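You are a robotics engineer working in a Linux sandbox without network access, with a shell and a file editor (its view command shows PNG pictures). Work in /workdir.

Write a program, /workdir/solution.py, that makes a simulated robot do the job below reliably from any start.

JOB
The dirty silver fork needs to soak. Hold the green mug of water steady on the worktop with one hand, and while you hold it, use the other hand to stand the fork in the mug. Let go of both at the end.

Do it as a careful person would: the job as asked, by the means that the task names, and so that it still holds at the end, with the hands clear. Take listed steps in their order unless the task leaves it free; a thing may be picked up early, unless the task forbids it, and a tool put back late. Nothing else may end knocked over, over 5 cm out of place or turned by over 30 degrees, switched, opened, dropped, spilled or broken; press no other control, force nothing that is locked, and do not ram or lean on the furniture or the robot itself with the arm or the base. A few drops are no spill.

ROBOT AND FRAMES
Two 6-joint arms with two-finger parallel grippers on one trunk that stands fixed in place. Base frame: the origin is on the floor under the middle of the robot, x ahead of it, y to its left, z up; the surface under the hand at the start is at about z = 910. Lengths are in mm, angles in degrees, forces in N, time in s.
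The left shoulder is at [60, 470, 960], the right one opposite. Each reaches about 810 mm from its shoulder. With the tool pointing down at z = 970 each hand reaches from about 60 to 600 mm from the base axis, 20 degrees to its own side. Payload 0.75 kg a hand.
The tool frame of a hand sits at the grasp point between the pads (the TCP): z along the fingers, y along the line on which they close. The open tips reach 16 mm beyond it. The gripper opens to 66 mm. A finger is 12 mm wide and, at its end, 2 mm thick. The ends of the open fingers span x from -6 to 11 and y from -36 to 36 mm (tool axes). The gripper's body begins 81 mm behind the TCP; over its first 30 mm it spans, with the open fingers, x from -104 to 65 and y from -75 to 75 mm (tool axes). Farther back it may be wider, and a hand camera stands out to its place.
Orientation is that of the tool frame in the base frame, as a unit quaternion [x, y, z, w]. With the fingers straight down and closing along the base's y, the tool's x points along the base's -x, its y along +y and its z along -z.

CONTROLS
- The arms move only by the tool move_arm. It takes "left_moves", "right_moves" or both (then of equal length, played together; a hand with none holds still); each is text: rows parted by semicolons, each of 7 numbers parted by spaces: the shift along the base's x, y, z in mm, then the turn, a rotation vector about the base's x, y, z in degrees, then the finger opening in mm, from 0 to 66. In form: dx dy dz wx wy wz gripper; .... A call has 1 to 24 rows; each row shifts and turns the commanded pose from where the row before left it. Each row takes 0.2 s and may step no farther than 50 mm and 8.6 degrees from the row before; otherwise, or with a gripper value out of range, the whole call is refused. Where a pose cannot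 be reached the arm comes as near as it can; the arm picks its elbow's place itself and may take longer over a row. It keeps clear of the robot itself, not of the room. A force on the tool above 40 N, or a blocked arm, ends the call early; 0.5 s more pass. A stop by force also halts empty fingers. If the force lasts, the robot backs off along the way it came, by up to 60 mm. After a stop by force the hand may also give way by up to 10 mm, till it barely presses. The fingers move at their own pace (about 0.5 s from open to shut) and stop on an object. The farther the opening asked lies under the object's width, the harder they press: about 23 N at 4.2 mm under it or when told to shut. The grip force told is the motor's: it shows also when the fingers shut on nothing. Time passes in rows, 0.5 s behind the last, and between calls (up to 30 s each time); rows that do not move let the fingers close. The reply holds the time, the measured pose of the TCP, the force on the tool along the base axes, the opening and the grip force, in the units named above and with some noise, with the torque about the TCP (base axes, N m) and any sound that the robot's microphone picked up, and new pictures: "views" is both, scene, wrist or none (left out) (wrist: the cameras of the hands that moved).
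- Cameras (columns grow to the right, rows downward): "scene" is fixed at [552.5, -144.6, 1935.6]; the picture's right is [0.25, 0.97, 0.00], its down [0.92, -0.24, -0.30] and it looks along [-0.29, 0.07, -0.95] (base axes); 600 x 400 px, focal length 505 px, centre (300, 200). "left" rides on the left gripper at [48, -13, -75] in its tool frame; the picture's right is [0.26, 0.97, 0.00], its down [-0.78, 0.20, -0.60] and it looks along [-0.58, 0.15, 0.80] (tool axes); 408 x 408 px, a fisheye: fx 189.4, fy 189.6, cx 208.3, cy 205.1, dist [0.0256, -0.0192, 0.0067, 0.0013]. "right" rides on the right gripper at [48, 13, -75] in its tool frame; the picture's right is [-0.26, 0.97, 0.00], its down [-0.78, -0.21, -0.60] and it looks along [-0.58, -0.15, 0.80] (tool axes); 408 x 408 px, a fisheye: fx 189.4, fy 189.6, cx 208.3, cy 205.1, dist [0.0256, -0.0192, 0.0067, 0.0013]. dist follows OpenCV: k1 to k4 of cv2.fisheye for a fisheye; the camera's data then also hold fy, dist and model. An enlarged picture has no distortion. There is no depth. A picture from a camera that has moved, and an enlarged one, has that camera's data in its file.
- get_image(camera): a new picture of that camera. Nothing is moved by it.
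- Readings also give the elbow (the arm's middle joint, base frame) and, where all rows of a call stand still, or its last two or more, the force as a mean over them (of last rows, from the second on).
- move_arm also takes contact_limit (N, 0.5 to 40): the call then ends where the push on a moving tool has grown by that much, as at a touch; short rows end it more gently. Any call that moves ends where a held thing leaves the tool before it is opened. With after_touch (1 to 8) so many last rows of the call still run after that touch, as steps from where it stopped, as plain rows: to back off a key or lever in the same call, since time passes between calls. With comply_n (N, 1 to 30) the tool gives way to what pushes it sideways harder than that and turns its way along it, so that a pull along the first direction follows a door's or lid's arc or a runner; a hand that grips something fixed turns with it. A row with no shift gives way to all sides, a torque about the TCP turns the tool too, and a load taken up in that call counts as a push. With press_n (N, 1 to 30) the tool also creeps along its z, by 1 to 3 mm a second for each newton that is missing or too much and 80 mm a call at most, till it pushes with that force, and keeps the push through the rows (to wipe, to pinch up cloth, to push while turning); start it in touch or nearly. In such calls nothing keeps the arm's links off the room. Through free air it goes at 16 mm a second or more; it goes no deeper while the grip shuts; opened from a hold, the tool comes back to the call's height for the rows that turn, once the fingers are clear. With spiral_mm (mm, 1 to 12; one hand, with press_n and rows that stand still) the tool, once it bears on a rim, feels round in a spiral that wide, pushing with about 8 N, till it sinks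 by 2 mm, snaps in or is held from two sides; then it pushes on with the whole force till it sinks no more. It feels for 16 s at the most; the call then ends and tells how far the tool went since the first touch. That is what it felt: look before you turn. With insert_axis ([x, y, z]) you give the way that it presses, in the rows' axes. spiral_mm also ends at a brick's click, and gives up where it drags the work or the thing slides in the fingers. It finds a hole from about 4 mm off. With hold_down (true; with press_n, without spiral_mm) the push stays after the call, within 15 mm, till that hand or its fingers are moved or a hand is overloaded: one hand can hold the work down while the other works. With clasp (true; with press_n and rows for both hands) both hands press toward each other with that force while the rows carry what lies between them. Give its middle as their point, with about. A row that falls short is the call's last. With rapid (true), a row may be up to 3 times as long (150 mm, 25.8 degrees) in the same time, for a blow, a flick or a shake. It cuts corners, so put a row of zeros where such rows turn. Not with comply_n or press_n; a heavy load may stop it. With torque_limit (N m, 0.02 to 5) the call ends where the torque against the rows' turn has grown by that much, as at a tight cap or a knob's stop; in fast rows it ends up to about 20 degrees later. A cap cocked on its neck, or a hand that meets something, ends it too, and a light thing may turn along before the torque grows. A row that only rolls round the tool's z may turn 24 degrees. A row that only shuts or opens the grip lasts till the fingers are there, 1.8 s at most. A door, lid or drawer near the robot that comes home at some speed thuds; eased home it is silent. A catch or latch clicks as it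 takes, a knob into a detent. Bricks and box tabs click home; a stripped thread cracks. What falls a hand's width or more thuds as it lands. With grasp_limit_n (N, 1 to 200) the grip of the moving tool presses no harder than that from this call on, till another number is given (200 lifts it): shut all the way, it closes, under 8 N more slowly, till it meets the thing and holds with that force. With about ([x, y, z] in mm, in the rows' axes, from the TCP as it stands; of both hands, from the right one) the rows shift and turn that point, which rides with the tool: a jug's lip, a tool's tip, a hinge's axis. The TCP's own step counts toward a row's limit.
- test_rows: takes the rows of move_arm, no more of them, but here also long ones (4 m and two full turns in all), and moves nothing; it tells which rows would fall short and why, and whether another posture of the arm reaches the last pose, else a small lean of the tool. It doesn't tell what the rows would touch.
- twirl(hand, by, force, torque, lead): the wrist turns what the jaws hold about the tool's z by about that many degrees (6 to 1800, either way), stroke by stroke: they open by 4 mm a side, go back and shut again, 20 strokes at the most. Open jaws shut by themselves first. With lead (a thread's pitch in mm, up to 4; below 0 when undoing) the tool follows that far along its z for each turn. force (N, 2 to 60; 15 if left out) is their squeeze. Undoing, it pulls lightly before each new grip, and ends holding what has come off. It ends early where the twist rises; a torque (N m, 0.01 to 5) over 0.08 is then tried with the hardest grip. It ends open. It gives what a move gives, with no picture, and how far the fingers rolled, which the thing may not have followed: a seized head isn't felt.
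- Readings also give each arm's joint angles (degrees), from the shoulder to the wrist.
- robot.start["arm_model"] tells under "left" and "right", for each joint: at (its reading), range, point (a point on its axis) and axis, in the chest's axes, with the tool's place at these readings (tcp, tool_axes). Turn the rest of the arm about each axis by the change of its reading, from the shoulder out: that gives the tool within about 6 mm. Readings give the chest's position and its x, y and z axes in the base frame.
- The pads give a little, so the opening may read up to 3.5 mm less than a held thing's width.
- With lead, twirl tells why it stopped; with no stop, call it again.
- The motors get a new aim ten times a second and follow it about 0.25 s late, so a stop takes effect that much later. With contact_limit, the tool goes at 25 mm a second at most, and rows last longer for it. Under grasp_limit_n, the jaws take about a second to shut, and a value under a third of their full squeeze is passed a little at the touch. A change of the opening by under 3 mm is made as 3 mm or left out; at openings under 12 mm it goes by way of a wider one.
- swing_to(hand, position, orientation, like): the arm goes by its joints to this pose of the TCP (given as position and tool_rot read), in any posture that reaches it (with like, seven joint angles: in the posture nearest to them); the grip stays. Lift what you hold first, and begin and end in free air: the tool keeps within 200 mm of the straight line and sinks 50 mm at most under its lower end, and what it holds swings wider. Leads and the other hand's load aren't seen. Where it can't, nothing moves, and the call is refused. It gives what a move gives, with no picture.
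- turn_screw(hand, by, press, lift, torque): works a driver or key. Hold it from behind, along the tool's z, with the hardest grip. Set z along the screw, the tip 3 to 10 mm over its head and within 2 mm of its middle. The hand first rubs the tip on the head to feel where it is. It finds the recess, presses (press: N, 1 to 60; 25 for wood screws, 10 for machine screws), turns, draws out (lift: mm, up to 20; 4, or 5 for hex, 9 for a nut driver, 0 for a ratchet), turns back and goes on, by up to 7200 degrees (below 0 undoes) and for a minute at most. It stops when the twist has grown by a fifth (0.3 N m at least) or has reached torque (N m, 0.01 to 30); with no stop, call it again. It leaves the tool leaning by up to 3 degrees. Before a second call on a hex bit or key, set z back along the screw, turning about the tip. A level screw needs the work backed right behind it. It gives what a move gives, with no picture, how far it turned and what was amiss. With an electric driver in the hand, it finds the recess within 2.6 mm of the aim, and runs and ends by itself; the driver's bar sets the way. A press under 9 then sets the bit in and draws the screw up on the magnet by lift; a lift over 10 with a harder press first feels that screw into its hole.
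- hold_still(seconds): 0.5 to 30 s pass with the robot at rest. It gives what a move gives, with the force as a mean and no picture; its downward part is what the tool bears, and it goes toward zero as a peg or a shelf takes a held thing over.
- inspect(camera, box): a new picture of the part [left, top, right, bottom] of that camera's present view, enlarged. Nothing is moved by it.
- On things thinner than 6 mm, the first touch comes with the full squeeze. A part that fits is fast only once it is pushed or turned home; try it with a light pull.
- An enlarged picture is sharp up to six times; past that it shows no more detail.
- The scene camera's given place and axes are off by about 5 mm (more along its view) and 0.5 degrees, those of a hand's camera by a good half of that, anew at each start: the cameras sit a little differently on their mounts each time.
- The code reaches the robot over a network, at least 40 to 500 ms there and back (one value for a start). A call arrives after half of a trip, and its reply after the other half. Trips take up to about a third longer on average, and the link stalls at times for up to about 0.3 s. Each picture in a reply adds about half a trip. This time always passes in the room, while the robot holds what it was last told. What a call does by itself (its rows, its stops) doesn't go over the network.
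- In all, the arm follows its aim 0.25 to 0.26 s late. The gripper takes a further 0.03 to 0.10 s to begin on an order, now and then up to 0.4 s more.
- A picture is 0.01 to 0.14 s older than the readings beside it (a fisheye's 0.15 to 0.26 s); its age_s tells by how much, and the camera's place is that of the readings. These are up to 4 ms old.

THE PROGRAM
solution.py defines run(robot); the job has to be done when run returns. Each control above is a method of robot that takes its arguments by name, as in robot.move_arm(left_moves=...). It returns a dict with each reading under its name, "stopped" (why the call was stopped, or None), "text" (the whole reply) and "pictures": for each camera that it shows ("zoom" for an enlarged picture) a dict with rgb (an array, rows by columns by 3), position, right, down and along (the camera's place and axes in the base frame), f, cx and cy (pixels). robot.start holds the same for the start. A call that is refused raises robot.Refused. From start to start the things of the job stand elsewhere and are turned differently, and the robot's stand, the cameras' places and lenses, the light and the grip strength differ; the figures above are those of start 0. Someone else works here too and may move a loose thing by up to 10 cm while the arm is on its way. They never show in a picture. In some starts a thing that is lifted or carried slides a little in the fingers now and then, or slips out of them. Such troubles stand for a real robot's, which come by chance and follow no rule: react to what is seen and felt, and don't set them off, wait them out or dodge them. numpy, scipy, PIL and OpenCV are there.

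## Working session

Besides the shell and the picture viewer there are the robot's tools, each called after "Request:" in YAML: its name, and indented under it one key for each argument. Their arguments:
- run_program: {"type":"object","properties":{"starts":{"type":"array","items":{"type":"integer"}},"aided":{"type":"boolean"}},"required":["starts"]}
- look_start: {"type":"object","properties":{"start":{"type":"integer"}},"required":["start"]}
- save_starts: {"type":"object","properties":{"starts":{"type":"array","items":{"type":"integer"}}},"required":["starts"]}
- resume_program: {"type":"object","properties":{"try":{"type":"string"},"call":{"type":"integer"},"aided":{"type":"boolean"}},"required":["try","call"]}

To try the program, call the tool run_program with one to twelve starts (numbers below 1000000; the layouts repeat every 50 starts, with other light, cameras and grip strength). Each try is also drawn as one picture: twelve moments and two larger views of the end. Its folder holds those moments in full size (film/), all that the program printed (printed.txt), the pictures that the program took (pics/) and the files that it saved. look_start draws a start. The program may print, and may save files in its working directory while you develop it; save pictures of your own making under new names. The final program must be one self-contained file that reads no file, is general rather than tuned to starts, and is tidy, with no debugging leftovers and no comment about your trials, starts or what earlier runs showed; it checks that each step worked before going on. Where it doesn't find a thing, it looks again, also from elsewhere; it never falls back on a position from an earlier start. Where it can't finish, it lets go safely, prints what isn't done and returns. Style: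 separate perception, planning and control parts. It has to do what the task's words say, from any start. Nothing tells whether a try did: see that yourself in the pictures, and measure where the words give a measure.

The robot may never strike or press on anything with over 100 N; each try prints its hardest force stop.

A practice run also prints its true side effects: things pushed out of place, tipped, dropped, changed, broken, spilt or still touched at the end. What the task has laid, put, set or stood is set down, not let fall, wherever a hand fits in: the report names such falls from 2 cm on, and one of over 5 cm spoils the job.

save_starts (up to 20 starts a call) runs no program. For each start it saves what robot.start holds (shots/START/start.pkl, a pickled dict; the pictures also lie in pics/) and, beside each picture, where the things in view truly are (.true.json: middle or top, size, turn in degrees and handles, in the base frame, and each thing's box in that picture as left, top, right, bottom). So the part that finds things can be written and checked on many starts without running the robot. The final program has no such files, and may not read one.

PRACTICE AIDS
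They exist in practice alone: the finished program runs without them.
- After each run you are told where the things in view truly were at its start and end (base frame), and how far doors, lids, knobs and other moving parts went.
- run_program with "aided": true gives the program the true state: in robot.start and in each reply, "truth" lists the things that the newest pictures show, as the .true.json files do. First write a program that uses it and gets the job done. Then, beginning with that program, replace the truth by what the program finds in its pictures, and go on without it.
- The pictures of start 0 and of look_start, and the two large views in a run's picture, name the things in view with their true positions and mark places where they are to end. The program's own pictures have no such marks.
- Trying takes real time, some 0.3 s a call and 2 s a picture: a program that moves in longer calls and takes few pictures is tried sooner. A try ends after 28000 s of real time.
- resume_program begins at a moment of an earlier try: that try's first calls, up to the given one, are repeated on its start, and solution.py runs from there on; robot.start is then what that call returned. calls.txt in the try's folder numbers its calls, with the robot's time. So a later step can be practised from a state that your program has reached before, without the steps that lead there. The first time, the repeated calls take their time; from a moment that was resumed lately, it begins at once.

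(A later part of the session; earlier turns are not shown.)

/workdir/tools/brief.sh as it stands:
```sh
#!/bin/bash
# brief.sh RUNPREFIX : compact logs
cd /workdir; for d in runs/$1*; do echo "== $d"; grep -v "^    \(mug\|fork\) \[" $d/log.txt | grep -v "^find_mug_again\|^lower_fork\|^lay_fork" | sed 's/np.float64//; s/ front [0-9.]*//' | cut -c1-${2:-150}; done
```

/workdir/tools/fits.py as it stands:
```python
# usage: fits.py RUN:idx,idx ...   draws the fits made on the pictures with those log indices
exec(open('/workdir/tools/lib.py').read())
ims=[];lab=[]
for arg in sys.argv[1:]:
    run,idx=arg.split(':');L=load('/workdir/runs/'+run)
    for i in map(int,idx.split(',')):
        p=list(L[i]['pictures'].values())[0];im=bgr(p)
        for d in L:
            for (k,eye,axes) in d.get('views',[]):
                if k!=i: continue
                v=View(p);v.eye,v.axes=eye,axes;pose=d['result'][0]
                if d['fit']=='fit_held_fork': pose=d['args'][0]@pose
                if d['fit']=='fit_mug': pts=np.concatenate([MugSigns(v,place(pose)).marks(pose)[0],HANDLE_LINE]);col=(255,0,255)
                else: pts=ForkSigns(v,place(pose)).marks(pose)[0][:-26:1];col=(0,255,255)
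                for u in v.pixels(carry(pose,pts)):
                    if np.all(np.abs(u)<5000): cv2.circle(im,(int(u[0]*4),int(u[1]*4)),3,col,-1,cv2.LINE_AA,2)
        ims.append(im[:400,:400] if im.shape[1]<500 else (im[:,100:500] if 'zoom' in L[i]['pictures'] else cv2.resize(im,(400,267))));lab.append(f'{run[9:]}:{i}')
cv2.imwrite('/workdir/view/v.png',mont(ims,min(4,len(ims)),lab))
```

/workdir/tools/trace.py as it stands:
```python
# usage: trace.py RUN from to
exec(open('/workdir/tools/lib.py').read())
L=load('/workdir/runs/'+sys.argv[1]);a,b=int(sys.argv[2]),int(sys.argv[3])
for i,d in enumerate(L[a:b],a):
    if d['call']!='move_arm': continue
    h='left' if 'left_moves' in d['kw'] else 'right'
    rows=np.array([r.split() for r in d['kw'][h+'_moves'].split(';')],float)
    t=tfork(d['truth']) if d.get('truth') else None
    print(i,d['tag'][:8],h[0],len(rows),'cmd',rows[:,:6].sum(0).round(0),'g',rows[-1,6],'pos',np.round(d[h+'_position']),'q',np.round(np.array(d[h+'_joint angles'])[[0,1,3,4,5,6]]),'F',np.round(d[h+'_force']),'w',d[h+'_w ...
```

Request:
run_program:
  starts: [19,20,21,22,23,24,25,27]
  aided: true

```text
start 19: the program ran to its end; ended at 331 s after 180 calls; force stops 0; side effects: none; picture: runs/020_start19/film.png
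truly, at the start (base frame, mm): dirty mug middle [395.0, -18.0, 957.0], turned 36.0 degrees; dirty fork middle [547.0, -51.0, 921.0], turned -126.0 degrees; mug coffee top [381.0, -29.0, 917.0], turned 36.0 degrees; dishwasher program dial middle [290.0, 179.0, 777.0], turned to 0.0 degrees (shut 0.0, open 240.0); dirty spoon middle [400.0, -381.0, 919.0], turned -90.0 degrees
truly, at the end (base frame, mm): dirty mug middle [398.0, -16.0, 957.0], turned 35.0 degrees; dirty fork middle [409.0, -23.0, 998.0], turned -171.0 degrees; mug coffee top [383.0, -26.0, 917.0], turned 35.0 degrees; dirty spoon middle [400.0, -381.0, 919.0], turned -90.0 degrees; sink stopper middle [335.0, 621.0, 918.0], turned -105.0 degrees; dirty mug middle [590.0, 362.0, 963.0], turned -90.0 degrees; round trivet middle [588.0, 376.0, 913.0], turned -90.0 degrees; carrot end middle [623.0, -559.0, 924.0], turned -90.0 degrees; cereal bowl middle [635.0, -575.0, 944.0], turned -90.0 degrees; carrot end middle [621.0, -590.0, 924.0], turned -90.0 degrees; cucumber end middle [651.0, -575.0, 924.0], turned -90.0 degrees; dirty tumbler middle [590.0, -715.0, 956.0], turned -90.0 degrees; top drawer middle [512.0, -462.0, 779.0], slid to 0.0 (shut 0.0, open 475.0)
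truly, parts that move: dishwasher program dial turns from 0 (shut) to 240 (open) degrees: 0 at the start, 0 to 0 on the way, 0 at the end; top drawer slides from 0 (shut) to 475 (open) mm: 0 at the start, 0 to 0 on the way, 0 at the end; disposer button slides from 0 (shut) to 6 (open) mm: -0 at the start, -0 to -0 on the way, -0 at the end; second drawer slides from 0 (shut) to 475 (open) mm: 0 at the start, 0 to 0 on the way, 0 at the end
Done: the fork stands in the mug, and both hands are clear.

start 20: the program ran to its end; ended at 103 s after 56 calls; force stops 0; side effects: none; picture: runs/020_start20/film.png
truly, at the start (base frame, mm): dirty mug middle [519.0, 32.0, 957.0], turned 105.0 degrees; dirty fork middle [348.0, -32.0, 921.0], turned 42.0 degrees; mug coffee top [524.0, 15.0, 917.0], turned 105.0 degrees; dishwasher program dial middle [240.0, 179.0, 777.0], turned to 0.0 degrees (shut 0.0, open 240.0); dirty mug middle [540.0, 362.0, 963.0], turned -90.0 degrees; dirty spoon middle [350.0, -399.0, 919.0], turned -90.0 degrees; round trivet middle [538.0, 376.0, 913.0], turned -90.0 degrees
truly, at the end (base frame, mm): dirty mug middle [521.0, 32.0, 957.0], turned 104.0 degrees; dirty fork middle [500.0, 2.0, 996.0], turned 27.0 degrees; mug coffee top [526.0, 15.0, 917.0], turned 104.0 degrees; dirty spoon middle [350.0, -399.0, 919.0], turned -90.0 degrees; sink stopper middle [285.0, 621.0, 918.0], turned -105.0 degrees; dirty mug middle [540.0, 362.0, 963.0], turned -90.0 degrees; round trivet middle [538.0, 376.0, 913.0], turned -90.0 degrees; cereal bowl middle [585.0, -575.0, 944.0], turned -90.0 degrees; cucumber end middle [601.0, -575.0, 924.0], turned -90.0 degrees; dirty tumbler middle [540.0, -715.0, 956.0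], turned -90.0 degrees; dirty dinner plate middle [625.0, -355.0, 922.0], turned -90.0 degrees; top drawer middle [462.0, -462.0, 779.0], slid to 0.0 (shut 0.0, open 475.0)
truly, parts that move: dishwasher program dial turns from 0 (shut) to 240 (open) degrees: 0 at the start, 0 to 0 on the way, 0 at the end; top drawer slides from 0 (shut) to 475 (open) mm: 0 at the start, 0 to 0 on the way, 0 at the end; disposer button slides from 0 (shut) to 6 (open) mm: -0 at the start, -0 to -0 on the way, -0 at the end
Done: the fork stands in the mug, and both hands are clear.

start 21: the program ran to its end; ended at 124 s after 64 calls; force stops 0; side effects: none; picture: runs/020_start21/film.png
truly, at the start (base frame, mm): dirty mug middle [503.0, 84.0, 957.0], turned 27.0 degrees; dirty fork middle [478.0, -217.0, 921.0], turned -86.0 degrees; mug coffee top [487.0, 76.0, 917.0], turned 27.0 degrees; dishwasher program dial middle [290.0, 179.0, 777.0], turned to 0.0 degrees (shut 0.0, open 240.0); dirty spoon middle [400.0, -419.0, 919.0], turned -90.0 degrees
truly, at the end (base frame, mm): dirty mug middle [506.0, 82.0, 957.0], turned 21.0 degrees; dirty fork middle [497.0, 50.0, 998.0], turned 105.0 degrees; mug coffee top [490.0, 76.0, 917.0], turned 21.0 degrees; dirty spoon middle [400.0, -419.0, 919.0], turned -90.0 degrees; sink stopper middle [335.0, 621.0, 918.0], turned -105.0 degrees; dirty mug middle [590.0, 362.0, 963.0], turned -90.0 degrees; round trivet middle [588.0, 376.0, 913.0], turned -90.0 degrees; carrot end middle [623.0, -559.0, 924.0], turned -90.0 degrees; cereal bowl middle [635.0, -575.0, 944.0], turned -90.0 degrees; carrot end middle [621.0, -590.0, 924.0], turned -90.0 degrees; cucumber end middle [651.0, -575.0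, 924.0], turned -90.0 degrees; dirty tumbler middle [590.0, -715.0, 956.0], turned -90.0 degrees; top drawer middle [512.0, -462.0, 779.0], slid to 0.0 (shut 0.0, open 475.0)
truly, parts that move: dishwasher program dial turns from 0 (shut) to 240 (open) degrees: 0 at the start, 0 to 0 on the way, 0 at the end; top drawer slides from 0 (shut) to 475 (open) mm: 0 at the start, 0 to 0 on the way, 0 at the end; wall cupboard light button slides from 0 (shut) to 2 (open) mm: -0 at the start, -0 to -0 on the way, -0 at the end; disposer button slides from 0 (shut) to 6 (open) mm: -0 at the start, -0 to -0 on the way, -0 at the end
Done: the fork stands in the mug, and both hands are clear.

start 22: the program ran to its end; ended at 318 s after 161 calls; force stops 0; side effects: none; picture: runs/020_start22/film.png
truly, at the start (base frame, mm): dirty mug middle [336.0, 52.0, 957.0], turned 1.0 degrees; dirty fork middle [492.0, -91.0, 921.0], turned -153.0 degrees; mug coffee top [318.0, 52.0, 917.0], turned 1.0 degrees; dirty spoon middle [313.0, -350.0, 919.0], turned -90.0 degrees; dishwasher program dial middle [290.0, 179.0, 777.0], turned to 0.0 degrees (shut 0.0, open 240.0)
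truly, at the end (base frame, mm): dirty mug middle [334.0, 50.0, 957.0], turned 2.0 degrees; dirty fork middle [341.0, 41.0, 998.0], turned 162.0 degrees; mug coffee top [316.0, 50.0, 917.0], turned 2.0 degrees; dirty spoon middle [313.0, -350.0, 919.0], turned -90.0 degrees; sink stopper middle [335.0, 621.0, 918.0], turned -105.0 degrees; dirty mug middle [590.0, 362.0, 963.0], turned -90.0 degrees; round trivet middle [588.0, 376.0, 913.0], turned -90.0 degrees; cereal bowl middle [635.0, -575.0, 944.0], turned -90.0 degrees; cucumber end middle [651.0, -575.0, 924.0], turned -90.0 degrees; dirty tumbler middle [590.0, -715.0, 956.0], turned -90.0 degrees; top drawer middle [512.0, -462.0, 779.0], slid to 0.0 (shut 0.0, open 475.0)
truly, parts that move: dishwasher program dial turns from 0 (shut) to 240 (open) degrees: 0 at the start, 0 to 0 on the way, 0 at the end; top drawer slides from 0 (shut) to 475 (open) mm: 0 at the start, 0 to 0 on the way, 0 at the end; second drawer slides from 0 (shut) to 475 (open) mm: 0 at the start, 0 to 0 on the way, 0 at the end; wall cupboard light button slides from 0 (shut) to 2 (open) mm: -0 at the start, -0 to -0 on the way, -0 at the end
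Done: the fork stands in the mug, and both hands are clear.

start 23: the program ran to its end; ended at 101 s after 57 calls; force stops 0; side effects: none; picture: runs/020_start23/film.png
truly, at the start (base frame, mm): dirty mug middle [349.0, 174.0, 957.0], turned 17.0 degrees; dirty fork middle [316.0, -41.0, 921.0], turned 76.0 degrees; mug coffee top [332.0, 169.0, 917.0], turned 17.0 degrees; dirty spoon middle [327.0, -350.0, 919.0], turned -90.0 degrees; dishwasher program dial middle [290.0, 179.0, 777.0], turned to 0.0 degrees (shut 0.0, open 240.0); dirty mug middle [590.0, 362.0, 963.0], turned -90.0 degrees; cereal bowl middle [635.0, -575.0, 944.0], turned -90.0 degrees; round trivet middle [588.0, 376.0, 913.0], turned -90.0 degrees; top drawer middle [512.0, -462.0, 779.0], slid to 0.0 (shut 0.0, open 475.0); cucumber end middle [651.0, -575.0, 924.0], turned -90.0 degrees; dirty tumbler middle [590.0, -715.0, 956.0], turned -90.0 degrees
truly, at the end (base frame, mm): dirty mug middle [349.0, 175.0, 957.0], turned 17.0 degrees; dirty fork middle [335.0, 141.0, 996.0], turned 92.0 degrees; mug coffee top [332.0, 169.0, 917.0], turned 17.0 degrees; dirty spoon middle [327.0, -350.0, 919.0], turned -90.0 degrees; sink stopper middle [335.0, 621.0, 918.0], turned -105.0 degrees; dirty mug middle [590.0, 362.0, 963.0], turned -90.0 degrees; round trivet middle [588.0, 376.0, 913.0], turned -90.0 degrees; cereal bowl middle [635.0, -575.0, 944.0], turned -90.0 degrees; cucumber end middle [651.0, -575.0, 924.0], turned -90.0 degrees; dirty tumbler middle [590.0, -715.0, 956.0], turned -90.0 degrees; top drawer middle [512.0, -462.0, 779.0], slid to 0.0 (shut 0.0, open 475.0); dirty dinner plate middle [675.0, -355.0, 922.0], turned -90.0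 degrees
truly, parts that move: dishwasher program dial turns from 0 (shut) to 240 (open) degrees: 0 at the start, 0 to 0 on the way, 0 at the end; top drawer slides from 0 (shut) to 475 (open) mm: 0 at the start, 0 to 0 on the way, 0 at the end; disposer button slides from 0 (shut) to 6 (open) mm: -0 at the start, -0 to -0 on the way, -0 at the end
Done: the fork stands in the mug, and both hands are clear.

start 24: the program ran to its end; ended at 102 s after 58 calls; force stops 0; side effects: none; picture: runs/020_start24/film.png
truly, at the start (base frame, mm): dirty mug middle [527.0, 10.0, 957.0], turned -151.0 degrees; dirty fork middle [436.0, -239.0, 921.0], turned -113.0 degrees; mug coffee top [543.0, 19.0, 917.0], turned -151.0 degrees; sink stopper middle [285.0, 471.0, 918.0], turned -105.0 degrees; dirty spoon middle [350.0, -391.0, 919.0], turned -90.0 degrees; dirty mug middle [540.0, 212.0, 963.0], turned -90.0 degrees; dishwasher program dial middle [240.0, 29.0, 777.0], turned to 0.0 degrees (shut 0.0, open 240.0); round trivet middle [538.0, 226.0, 913.0], turned -90.0 degrees
truly, at the end (base frame, mm): dirty mug middle [527.0, 8.0, 957.0], turned -148.0 degrees; dirty fork middle [532.0, -9.0, 996.0], turned 69.0 degrees; mug coffee top [542.0, 18.0, 917.0], turned -148.0 degrees; sink stopper middle [285.0, 471.0, 918.0], turned -105.0 degrees; dirty spoon middle [350.0, -391.0, 919.0], turned -90.0 degrees; dirty dinner plate middle [625.0, -505.0, 922.0], turned -90.0 degrees; dirty mug middle [540.0, 212.0, 963.0], turned -90.0 degrees; carrot end middle [573.0, -709.0, 924.0], turned -90.0 degrees; round trivet middle [538.0, 226.0, 913.0], turned -90.0 degrees; tap spout middle [716.0, 649.0, 1225.0], turned to 50.0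 degrees (shut -50.0, open 50.0); cereal bowl middle [585.0, -725.0, 944.0], turned -90.0 degrees; carrot end middle [571.0, -740.0, 924.0], turned -90.0 degrees; cucumber end middle [601.0, -725.0, 924.0], turned -90.0 degrees
truly, parts that move: dishwasher program dial turns from 0 (shut) to 240 (open) degrees: 0 at the start, 0 to 0 on the way, 0 at the end; tap spout turns from -50 (shut) to 50 (open) degrees: 50 at the start, 50 to 50 on the way, 50 at the end; top drawer slides from 0 (shut) to 475 (open) mm: 0 at the start, 0 to 0 on the way, 0 at the end; wall cupboard light button slides from 0 (shut) to 2 (open) mm: -0 at the start, -0 to -0 on the way, -0 at the end; disposer button slides from 0 (shut) to 6 (open) mm: -0 at the start, -0 to -0 on the way, -0 at the end; soap pump slides from 0 (shut) to 14 (open) mm: -0 at the start, -0 to -0 on the way, -0 at the end; soap pump collar turns from 0 (shut) to 70 (open) degrees: 0 at the start, 0 to 0 on the way, 0 at the end
Done: the fork stands in the mug, and both hands are clear.

start 25: the program ran to its end; ended at 156 s after 85 calls; force stops 1, the hardest at 45 N; side effects: none; picture: runs/020_start25/film.png
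truly, at the start (base frame, mm): dirty mug middle [472.0, 110.0, 957.0], turned 2.0 degrees; dirty fork middle [375.0, -15.0, 921.0], turned -147.0 degrees; mug coffee top [454.0, 109.0, 917.0], turned 2.0 degrees; dirty spoon middle [317.0, -300.0, 919.0], turned -90.0 degrees; dirty mug middle [540.0, 412.0, 963.0], turned -90.0 degrees; round trivet middle [538.0, 426.0, 913.0], turned -90.0 degrees
truly, at the end (base frame, mm): dirty mug middle [462.0, 95.0, 957.0], turned -17.0 degrees; dirty fork middle [463.0, 81.0, 998.0], turned 133.0 degrees; mug coffee top [445.0, 100.0, 917.0], turned -17.0 degrees; dirty spoon middle [317.0, -300.0, 919.0], turned -90.0 degrees; dirty mug middle [540.0, 412.0, 963.0], turned -90.0 degrees; sink stopper middle [285.0, 671.0, 918.0], turned -105.0 degrees; round trivet middle [538.0, 426.0, 913.0], turned -90.0 degrees; cereal bowl middle [585.0, -525.0, 944.0], turned -90.0 degrees; dirty tumbler middle [540.0, -665.0, 956.0], turned -90.0 degrees; cucumber end middle [601.0, -525.0, 924.0], turned -90.0 degrees; dirty dinner plate middle [625.0, -305.0, 922.0], turned -90.0 degrees
truly, parts that move: top drawer slides from 0 (shut) to 475 (open) mm: 0 at the start, 0 to 0 on the way, 0 at the end; disposer button slides from 0 (shut) to 6 (open) mm: -0 at the start, -0 to -0 on the way, -0 at the end
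Done: the fork stands in the mug, and both hands are clear.

start 27: the program ran to its end; ended at 126 s after 61 calls; force stops 0; side effects: none; picture: runs/020_start27/film.png
truly, at the start (base frame, mm): dirty mug middle [523.0, 6.0, 957.0], turned -173.0 degrees; dirty fork middle [382.0, -190.0, 921.0], turned 129.0 degrees; mug coffee top [541.0, 8.0, 917.0], turned -173.0 degrees; dishwasher program dial middle [240.0, 179.0, 777.0], turned to 0.0 degrees (shut 0.0, open 240.0); dirty mug middle [540.0, 362.0, 963.0], turned -90.0 degrees; dirty spoon middle [350.0, -448.0, 919.0], turned -90.0 degrees
truly, at the end (base frame, mm): dirty mug middle [524.0, 4.0, 957.0], turned -171.0 degrees; dirty fork middle [568.0, 7.0, 998.0], turned -180.0 degrees; mug coffee top [541.0, 7.0, 917.0], turned -171.0 degrees; dirty spoon middle [350.0, -448.0, 919.0], turned -90.0 degrees; sink stopper middle [285.0, 621.0, 918.0], turned -105.0 degrees; dirty mug middle [540.0, 362.0, 963.0], turned -90.0 degrees; round trivet middle [538.0, 376.0, 913.0], turned -90.0 degrees; carrot end middle [573.0, -559.0, 924.0], turned -90.0 degrees; cereal bowl middle [585.0, -575.0, 944.0], turned -90.0 degrees; cucumber end middle [601.0, -575.0, 924.0], turned -90.0 degrees; dirty tumbler middle [540.0, -715.0, 956.0], turned -90.0 degrees; dirty dinner plate middle [625.0, -355.0, 922.0], turned -90.0 degrees
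truly, parts that move: dishwasher program dial turns from 0 (shut) to 240 (open) degrees: 0 at the start, 0 to 0 on the way, 0 at the end; top drawer slides from 0 (shut) to 475 (open) mm: 0 at the start, 0 to 0 on the way, 0 at the end; wall cupboard light button slides from 0 (shut) to 2 (open) mm: -0 at the start, -0 to -0 on the way, -0 at the end
Done: the fork stands in the mug, and both hands are clear.
```

```bash
cd /workdir
tools/brief.sh 020_start25 165; tools/brief.sh 020_start19 165 | grep -v "touch\|held_fork"; tools/brief.sh 020_start22 165 | grep -v "touch\|held_fork"; grep -H '!!' runs/020_start{20,21,23,24,27}/log.txt | cut -c10-170
```

```text
== runs/020_start25
survey fork(372 -15 910 y-147) mug(451 108 910 y2) | F 375 -15 921 y-147 t0 z910 M 453 109 y2
pick 3.2 right ['lay', -25.0, 105.0, 0.0, 0.0, 0.0, 2.9]
!! take_fork the fork isn't where it was | F 356 -103 921 y-149 t0 z910 M 453 109 y2
survey fork(354 -102 910 y-148) mug(451 108 910 y2) | F 356 -103 921 y-149 t0 z910 M 453 109 y2
pick 1.8 right [-46.0, 90.0, 180.0, 0.0, 'T', 255.0, 90.0, 16.0, 42.0, 1.3, 0.5]
    touch True moved [-0.  0. -7.  0. -0.  0.] above limit 23 w 33.7
    held_fork [36] [1, -2, -1, 0, 0, 1] 0.74 0.15  
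take_fork w 8.5 | F 354 -99 965 y-148 t0 z953 M 453 109 y2
finish ((1.7), ('T', 225, 90, 16, 44, 1.3, 0.5))
    held_fork [42] [-1, 0, 1, 0, -3, 0] 0.69 0.16  
    raised_fork [45, 48, 51] [-5, -4, 11, 2, 3, 0] [0.35, 0.51, 0.2] [0.47, 0.1, 0.04] tips [ 444.  101. 1052.] | F 467 81 1140 y118 t96 z1043 M 453 109 y2
approach_mug err [-5. -4. 11.]
!! stop left 61 stopped in row 7 (left hand): the force on the tool passed its limit at 45 N (the readings q [-20.  36.  65. -62.  70.  95.]
!! hold_mug the left arm was stopped | F 467 82 1139 y118 t96 z1042 M 452 108 y-4
finish ((1.8), ('T', 225, 90, 16, 37, 1.3, 0.5))
    held_fork [69] [0, 0, -1, 0, 0, 0] 0.68 0.16  
    raised_fork [72, 75, 79] [-7, -5, 16, 2, 3, 2] [0.3, 0.5, 0.24] [0.46, 0.11, 0.1] tips [ 443.  100. 1052.] | F 466 80 1139 y119 t95 z1042 M 452 108 y-4
approach_mug err [-7. -5. 16.]
hold_mug w 10.0 | F 465 79 1141 y118 t95 z1044 M 452 101 y-19
    touch False moved [  0.  -3. -40.   2.  -1.  -0.] above limit -4 w 8.5
    touch True moved [ 0. -1. -7.  1. -1.  0.] above limit 42 w 8.5
    standing_fork [113] [] [0.48] [0.06]  | F 463 81 998 y133 t61 z908 M 444 100 y-17
check_end | F 463 81 998 y133 t61 z908 M 444 100 y-17
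calls 116 real 245 clock 154.9
== runs/020_start19
survey fork(552 -49 910 y-125) mug(384 -28 910 y36) | F 547 -51 921 y-126 t0 z910 M 379 -29 y36
pick 3.2 right ['lay', 0.0, 120.0, 0.0, 180.0, 0.5, 2.5]
take_fork w 5.8 | F 549 -55 956 y-126 t0 z945 M 379 -29 y36
survey fork(450 -222 910 y-164) mug(384 -28 910 y36) | F 443 -224 921 y-166 t0 z910 M 379 -29 y36
pick 0.7 right [-46.0, 90.0, 180.0, 0.0, 'H', 180.0, 180.0, 16.0, 34.0, 0.4, 0.2]
take_fork w 8.8 | F 443 -224 956 y-166 t1 z944 M 379 -29 y36
finish ((0.5), ('H', 285, 180, 16, 48, 0.5, 0.0))
    raised_fork [65, 68, 72] [0, -48, 34, -14, 3, 2] [0.26, 0.62, 0.38] [0.18, 0.1, 0.12] tips [ 387.  -82. 1065.] | F 379 -32 1148 y-87 t65 z1055 M 379 -29 y36
    raised_fork [65, 68, 72, 78, 81, 84] [-1, -49, 32, -14, 2, 0] [0.26, 0.56, 0.39, 0.57, 0.41, 0.45] [0.21, 0.07, 0.13, 0.03, 0.01, 0.13] tips [ 386.  -83. 1063.] 
!! approach_mug the tines aren't to be seen over the mug | F 379 -31 1148 y-87 t65 z1054 M 379 -29 y36
finish ((0.5), ('H', 225, 0, 16, 44, 0.4, 0.0))
    raised_fork [97, 100, 103] [-40, -30, 10, 8, 8, -7] [0.08, 0.32, 0.59] [0.29, 0.12, 0.14] tips [ 340.  -60. 1044.] | F 347 -65 1141 y144 t87 z1042 M 379 -29 y36
    raised_fork [97, 100, 103, 109, 112, 116] [-51, -31, 13, -8, 24, -2] [0.41, 0.52, 0.65, 0.53, 0.56, 0.65] [0.4, 0.08, 0.17, 0.02, 0.07, 0.13] tips [ 329.  -60. 1
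!! approach_mug the tines aren't to be seen over the mug | F 346 -65 1144 y142 t88 z1045 M 379 -29 y36
finish ((0.5), ('H', 225, 0, 16, 44, 0.4, 0.0))
    raised_fork [128, 131, 134] [-34, -35, -3, 3, 6, 0] [0.12, 0.16, 0.49] [0.15, 0.13, 0.13] tips [ 344.  -67. 1035.] | F 351 -65 1135 y151 t86 z1036 M 379 -29 y36
    raised_fork [128, 131, 134, 140, 143, 146] [-26, -9, 1, 18, 1, 1] [0.11, 0.3, 0.59, 0.25, 0.54, 0.61] [0.02, 0.03, 0.22, 0.05, 0.07, 0.17] tips [ 353.  -41. 1040
!! approach_mug the tines aren't to be seen over the mug | F 351 -64 1135 y151 t86 z1037 M 379 -29 y36
finish ((0.5), ('H', 225, 0, 16, 44, 0.4, 0.0))
    raised_fork [158, 161, 164] [-43, -27, 9, 7, 11, -7] [0.04, 0.21, 0.54] [0.38, 0.12, 0.12] tips [ 341.  -59. 1050.] | F 350 -65 1148 y145 t87 z1049 M 379 -29 y36
    raised_fork [158, 161, 164, 170, 173, 176] [-48, -22, 13, 3, 17, -4] [0.16, 0.23, 0.59, 0.32, 0.55, 0.63] [0.55, 0.06, 0.16, 0.04, 0.09, 0.16] tips [ 336.  -55. 
!! approach_mug the tines aren't to be seen over the mug | F 350 -65 1151 y143 t87 z1052 M 379 -29 y36
finish ((0.5), ('H', 225, 0, 16, 44, 0.4, 0.0))
    raised_fork [188, 191, 194] [-42, -27, -6, 5, 14, -3] [0.11, 0.21, 0.59] [0.38, 0.14, -0.0] tips [ 339.  -59. 1035.] | F 351 -64 1131 y151 t85 z1032 M 379 -29 y3
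    raised_fork [188, 191, 194, 200, 203, 206] [-51, -28, -6, -8, 26, 1] [0.06, 0.57, 0.65, 0.6, 0.58, 0.63] [0.04, 0.12, 0.14, 0.02, 0.07, 0.14] tips [ 330.  -60. 1
!! approach_mug the tines aren't to be seen over the mug | F 351 -64 1129 y152 t85 z1030 M 379 -29 y36
finish ((0.5), ('H', 225, 0, 16, 44, 0.4, 0.0))
    raised_fork [218, 221, 224] [-33, -24, 2, 9, 8, 0] [0.19, 0.18, 0.6] [0.37, 0.03, 0.12] tips [ 349.  -57. 1040.] | F 356 -65 1137 y123 t91 z1039 M 379 -29 y36
approach_mug err [-33. -24.   2.]
hold_mug w 13.9 | F 356 -66 1136 y123 t91 z1038 M 380 -29 y35
    standing_fork [257] [] [0.24] [-0.0]  | F 409 -23 998 y-171 t60 z908 M 382 -26 y35
    standing_fork [257, 261, 264] [] [0.18, 0.3, 0.33] [-0.0, 0.01, -0.0]  | F 409 -23 998 y-171 t60 z908 M 382 -26 y35
check_end | F 409 -23 998 y-171 t60 z908 M 382 -26 y35
calls 268 real 474 clock 330.6
== runs/020_start22
survey fork(505 -94 910 y-152) mug(329 49 910 y1) | F 492 -91 921 y-153 t0 z910 M 317 51 y1
pick 2.8 right ['lay', -25.0, 120.0, 0.0, 180.0, 0.0, 2.5]
!! take_fork the fork isn't where it was | F 461 -136 921 y-152 t0 z910 M 317 51 y1
survey fork(474 -139 910 y-152) mug(329 49 910 y1) | F 461 -136 921 y-152 t0 z910 M 317 51 y1
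pick 2.5 right [-46.0, 105.0, 180.0, 0.0, 'H', 255.0, -90.0, 16.0, 33.0, 0.8, 1.7]
!! stop right 34 stopped in row 6 (right hand): the held thing left the tool; the commanded pose is now the q [42. 34. 60. -7. 70. 16.]
!! take_fork the fork slipped out of the fingers | F 466 -129 921 y-151 t0 z910 M 317 51 y1
survey fork(478 -132 910 y-151) mug(329 49 910 y1) | F 466 -129 921 y-151 t0 z910 M 317 51 y1
pick 2.6 right [-46.0, 105.0, 180.0, 0.0, 'H', 255.0, -90.0, 16.0, 33.0, 0.8, 1.7]
take_fork w 9.1 | F 463 -122 959 y-152 t1 z948 M 317 51 y1
finish ((1.2), ('H', 255, -140, 16, 34, 0.8, 0.4))
!! stop right 64 stopped in row 5 (right hand): the held thing left the tool; the commanded pose is now the q [44. 27. 66.  8. 61. -2.]
survey fork(471 -105 910 y-143) mug(329 48 910 y1) | F 459 -102 921 y-143 t0 z910 M 317 51 y1
pick 2.8 right [-46.0, 105.0, 180.0, 0.0, 'H', 255.0, -90.0, 16.0, 33.0, 0.8, 1.7]
!! stop right 86 stopped in row 4 (right hand): the held thing left the tool; the commanded pose is now the q [45. 37. 55. -5. 69.  9.]
!! take_fork the fork slipped out of the fingers | F 461 -92 921 y-142 t0 z910 M 317 51 y1
survey fork(473 -96 910 y-141) mug(329 49 910 y1) | F 461 -92 921 y-142 t0 z910 M 317 51 y1
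pick 2.8 right ['lay', -25.0, 120.0, 0.0, 180.0, 0.0, 2.5]
take_fork w 7.7 | F 461 -90 962 y-142 t0 z951 M 317 51 y1
survey fork(415 -153 910 y120) mug(329 49 910 y1) | F 404 -149 921 y121 t0 z910 M 317 51 y1
pick 0.8 right [-46.0, 60.0, 180.0, 0.0, 'H', 195.0, 0.0, 16.0, 40.0, 0.8, 0.0]
take_fork w 8.9 | F 406 -147 959 y123 t0 z947 M 317 51 y1
finish ((0.8), ('H', 195, 0, 16, 40, 0.8, 0.0))
!! stop right 144 stopped in row 9 (right hand): the held thing left the tool; the commanded pose is now the q [25.  3. 74. 29. 83. 77.]
survey fork(465 -237 910 y111) mug(329 49 910 y1) | F 454 -232 921 y113 t0 z910 M 317 51 y1
pick 1.5 right [-46.0, 90.0, 180.0, -5.0, 'H', 300.0, -140.0, 16.0, 42.0, 0.8, 0.3]
take_fork w 8.9 | F 456 -230 964 y114 t0 z953 M 317 51 y1
finish ((1.1), ('H', 180, 140, 16, 35, 0.8, 0.3))
    raised_fork [175, 178, 181] [6, -13, -6, -2, 3, -3] [0.32, 0.43, 0.43] [0.17, 0.39, 0.04] tips [ 332.   35. 1031.] | F 345 23 1127 y140 t80 z1028 M 317 51 y1
approach_mug err [  6. -13.  -6.]
hold_mug w 12.2 | F 344 22 1129 y139 t80 z1030 M 316 49 y2
    standing_fork [211] [] [0.38] [0.18]  | F 341 41 998 y162 t60 z908 M 315 49 y2
check_end | F 341 41 998 y162 t60 z908 M 315 49 y2
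calls 214 real 418 clock 316.0
start21/log.txt:!! take_fork the fork isn't where it was | F 434 -170 921 y-85 t0 z910 M 486 75 y27
```

```bash
cd /workdir && grep -n "held_fork" runs/020_start19/log.txt | cut -c1-100; python3 tools/trace.py 020_start19 54 64 | cut -c1-190; python3 tools/fits.py 020_start19:$(grep held_fork runs/020_start19/log.txt | sed -n 2,4p | sed 's/.*held_fork \[\([0-9]*\)\].*/\1/' | tr '\n' ',')100 020_start25:51,$(grep -A3 "approach_mug err" runs/020_start25/log.txt | grep "mug \[" | sed 's/.*mug \[\([0-9]*\)\].*/\1/' | head -4 | tr '\n' ',' | sed 's/,$//'); grep -A3 "approach_mug err" runs/020_start25/log.txt | cut -c1-120;  python3 tools/trace.py 020_start25 56 64 | cut -c1-190
```

```text
8:    held_fork [24] [0, 2, -5, 2, -5, -2] 0.58 0.47  
19:    held_fork [55] [5, 1, -5, 0, 6, 0] 0.74 0.01  
24:    held_fork [62] [-1, 2, -13, -1, 11, 1] 0.6 0.01  
39:    held_fork [94] [11, 2, -4, -3, 4, 2] 0.63 0.01  
54:    held_fork [125] [-11, -3, 1, -1, 2, 0] 0.7 0.05  
69:    held_fork [155] [8, 2, 1, -1, 0, 1] 0.66 0.05  
84:    held_fork [185] [-9, -2, 0, 0, 1, 0] 0.7 0.05  
99:    held_fork [215] [12, -1, 8, 0, -6, -1] 0.64 0.05  
54 take_for r 4 cmd [ 1. -1. 13.  0. -2.  0.] g 0.0 pos [ 493. -206.  959.] q [32. 30. 66. -2. 82. 14.] F [ -2.  -2. -10.] w 8.8  
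60  r 24 cmd [-137.  191.  257.   72.  -35.   76.] g 0.0 pos [ 361.  -15. 1242.] q [ 38.  17.  62.  70.  70. -78.] F [0. 0. 5.] w 8.8  
61  r 4 cmd [ 18.  14. -55.  -4.   5.   0.] g 0.0 pos [ 378.   -1. 1187.] q [ 38.  22.  63.  70.  70. -78.] F [4. 1. 7.] w 8.8  
approach_mug err [-5. -4. 11.]
    mug [59] [-5, -3, 0, -2, 2, 3] 0.4 0.79  
!! stop left 61 stopped in row 7 (left hand): the force on the tool passed its limit at 45 N (the readings q [-20.  36. 
!! hold_mug the left arm was stopped | F 467 82 1139 y118 t96 z1042 M 452 108 y-4
--
approach_mug err [-7. -5. 16.]
    mug [85] [-4, -1, 0, -1, 1, 3] 0.38 0.83  
    mug [90] [0, -7, 0, 0, 0, -15] 0.63 0.9  
hold_mug w 10.0 | F 465 79 1141 y118 t95 z1044 M 452 101 y-19
56 hold_mug l 6 cmd [  4. -39.  -9.  -1.   0.   4.] g 30.0 pos [ 543.  136. 1008.] q [ 18.  37.  62.  59.  74. -93.] F [-14.  10.   9.] w 30.0  
57 hold_mug l 3 cmd [-10.  -5. -13.   1.   2.  -1.] g 30.0 pos [ 543.  136. 1008.] q [ 18.  37.  62.  59.  74. -94.] F [ 8.  6. 18.] w 30.0  
58 hold_mug l 3 cmd [ -7.  -5. -11.   1.   2.  -1.] g 30.0 pos [ 542.  136. 1007.] q [ 18.  37.  63.  59.  74. -94.] F [10.  9. 22.] w 30.0  
61 hold_mug l 9 cmd [-10. -32. -30.  -1.   4.   3.] g 30.0 pos [ 541.  121. 1010.] q [ 20.  36.  64.  62.  70. -94.] F [-10.   2.  -2.] w 30.0 stopped in row 7 (left hand): the force on the 
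62  l 3 cmd [0. 0. 0. 0. 0. 0.] g 30.0 pos [ 540.  122. 1010.] q [ 20.  36.  64.  62.  70. -94.] F [-7.  1. -2.] w 30.0  
63  l 7 cmd [-4. 37. 34.  3. -1. -2.] g 30.0 pos [ 539.  157. 1027.] q [ 16.  35.  62.  58.  78. -92.] F [-1. -1. -8.] w 30.0  
```

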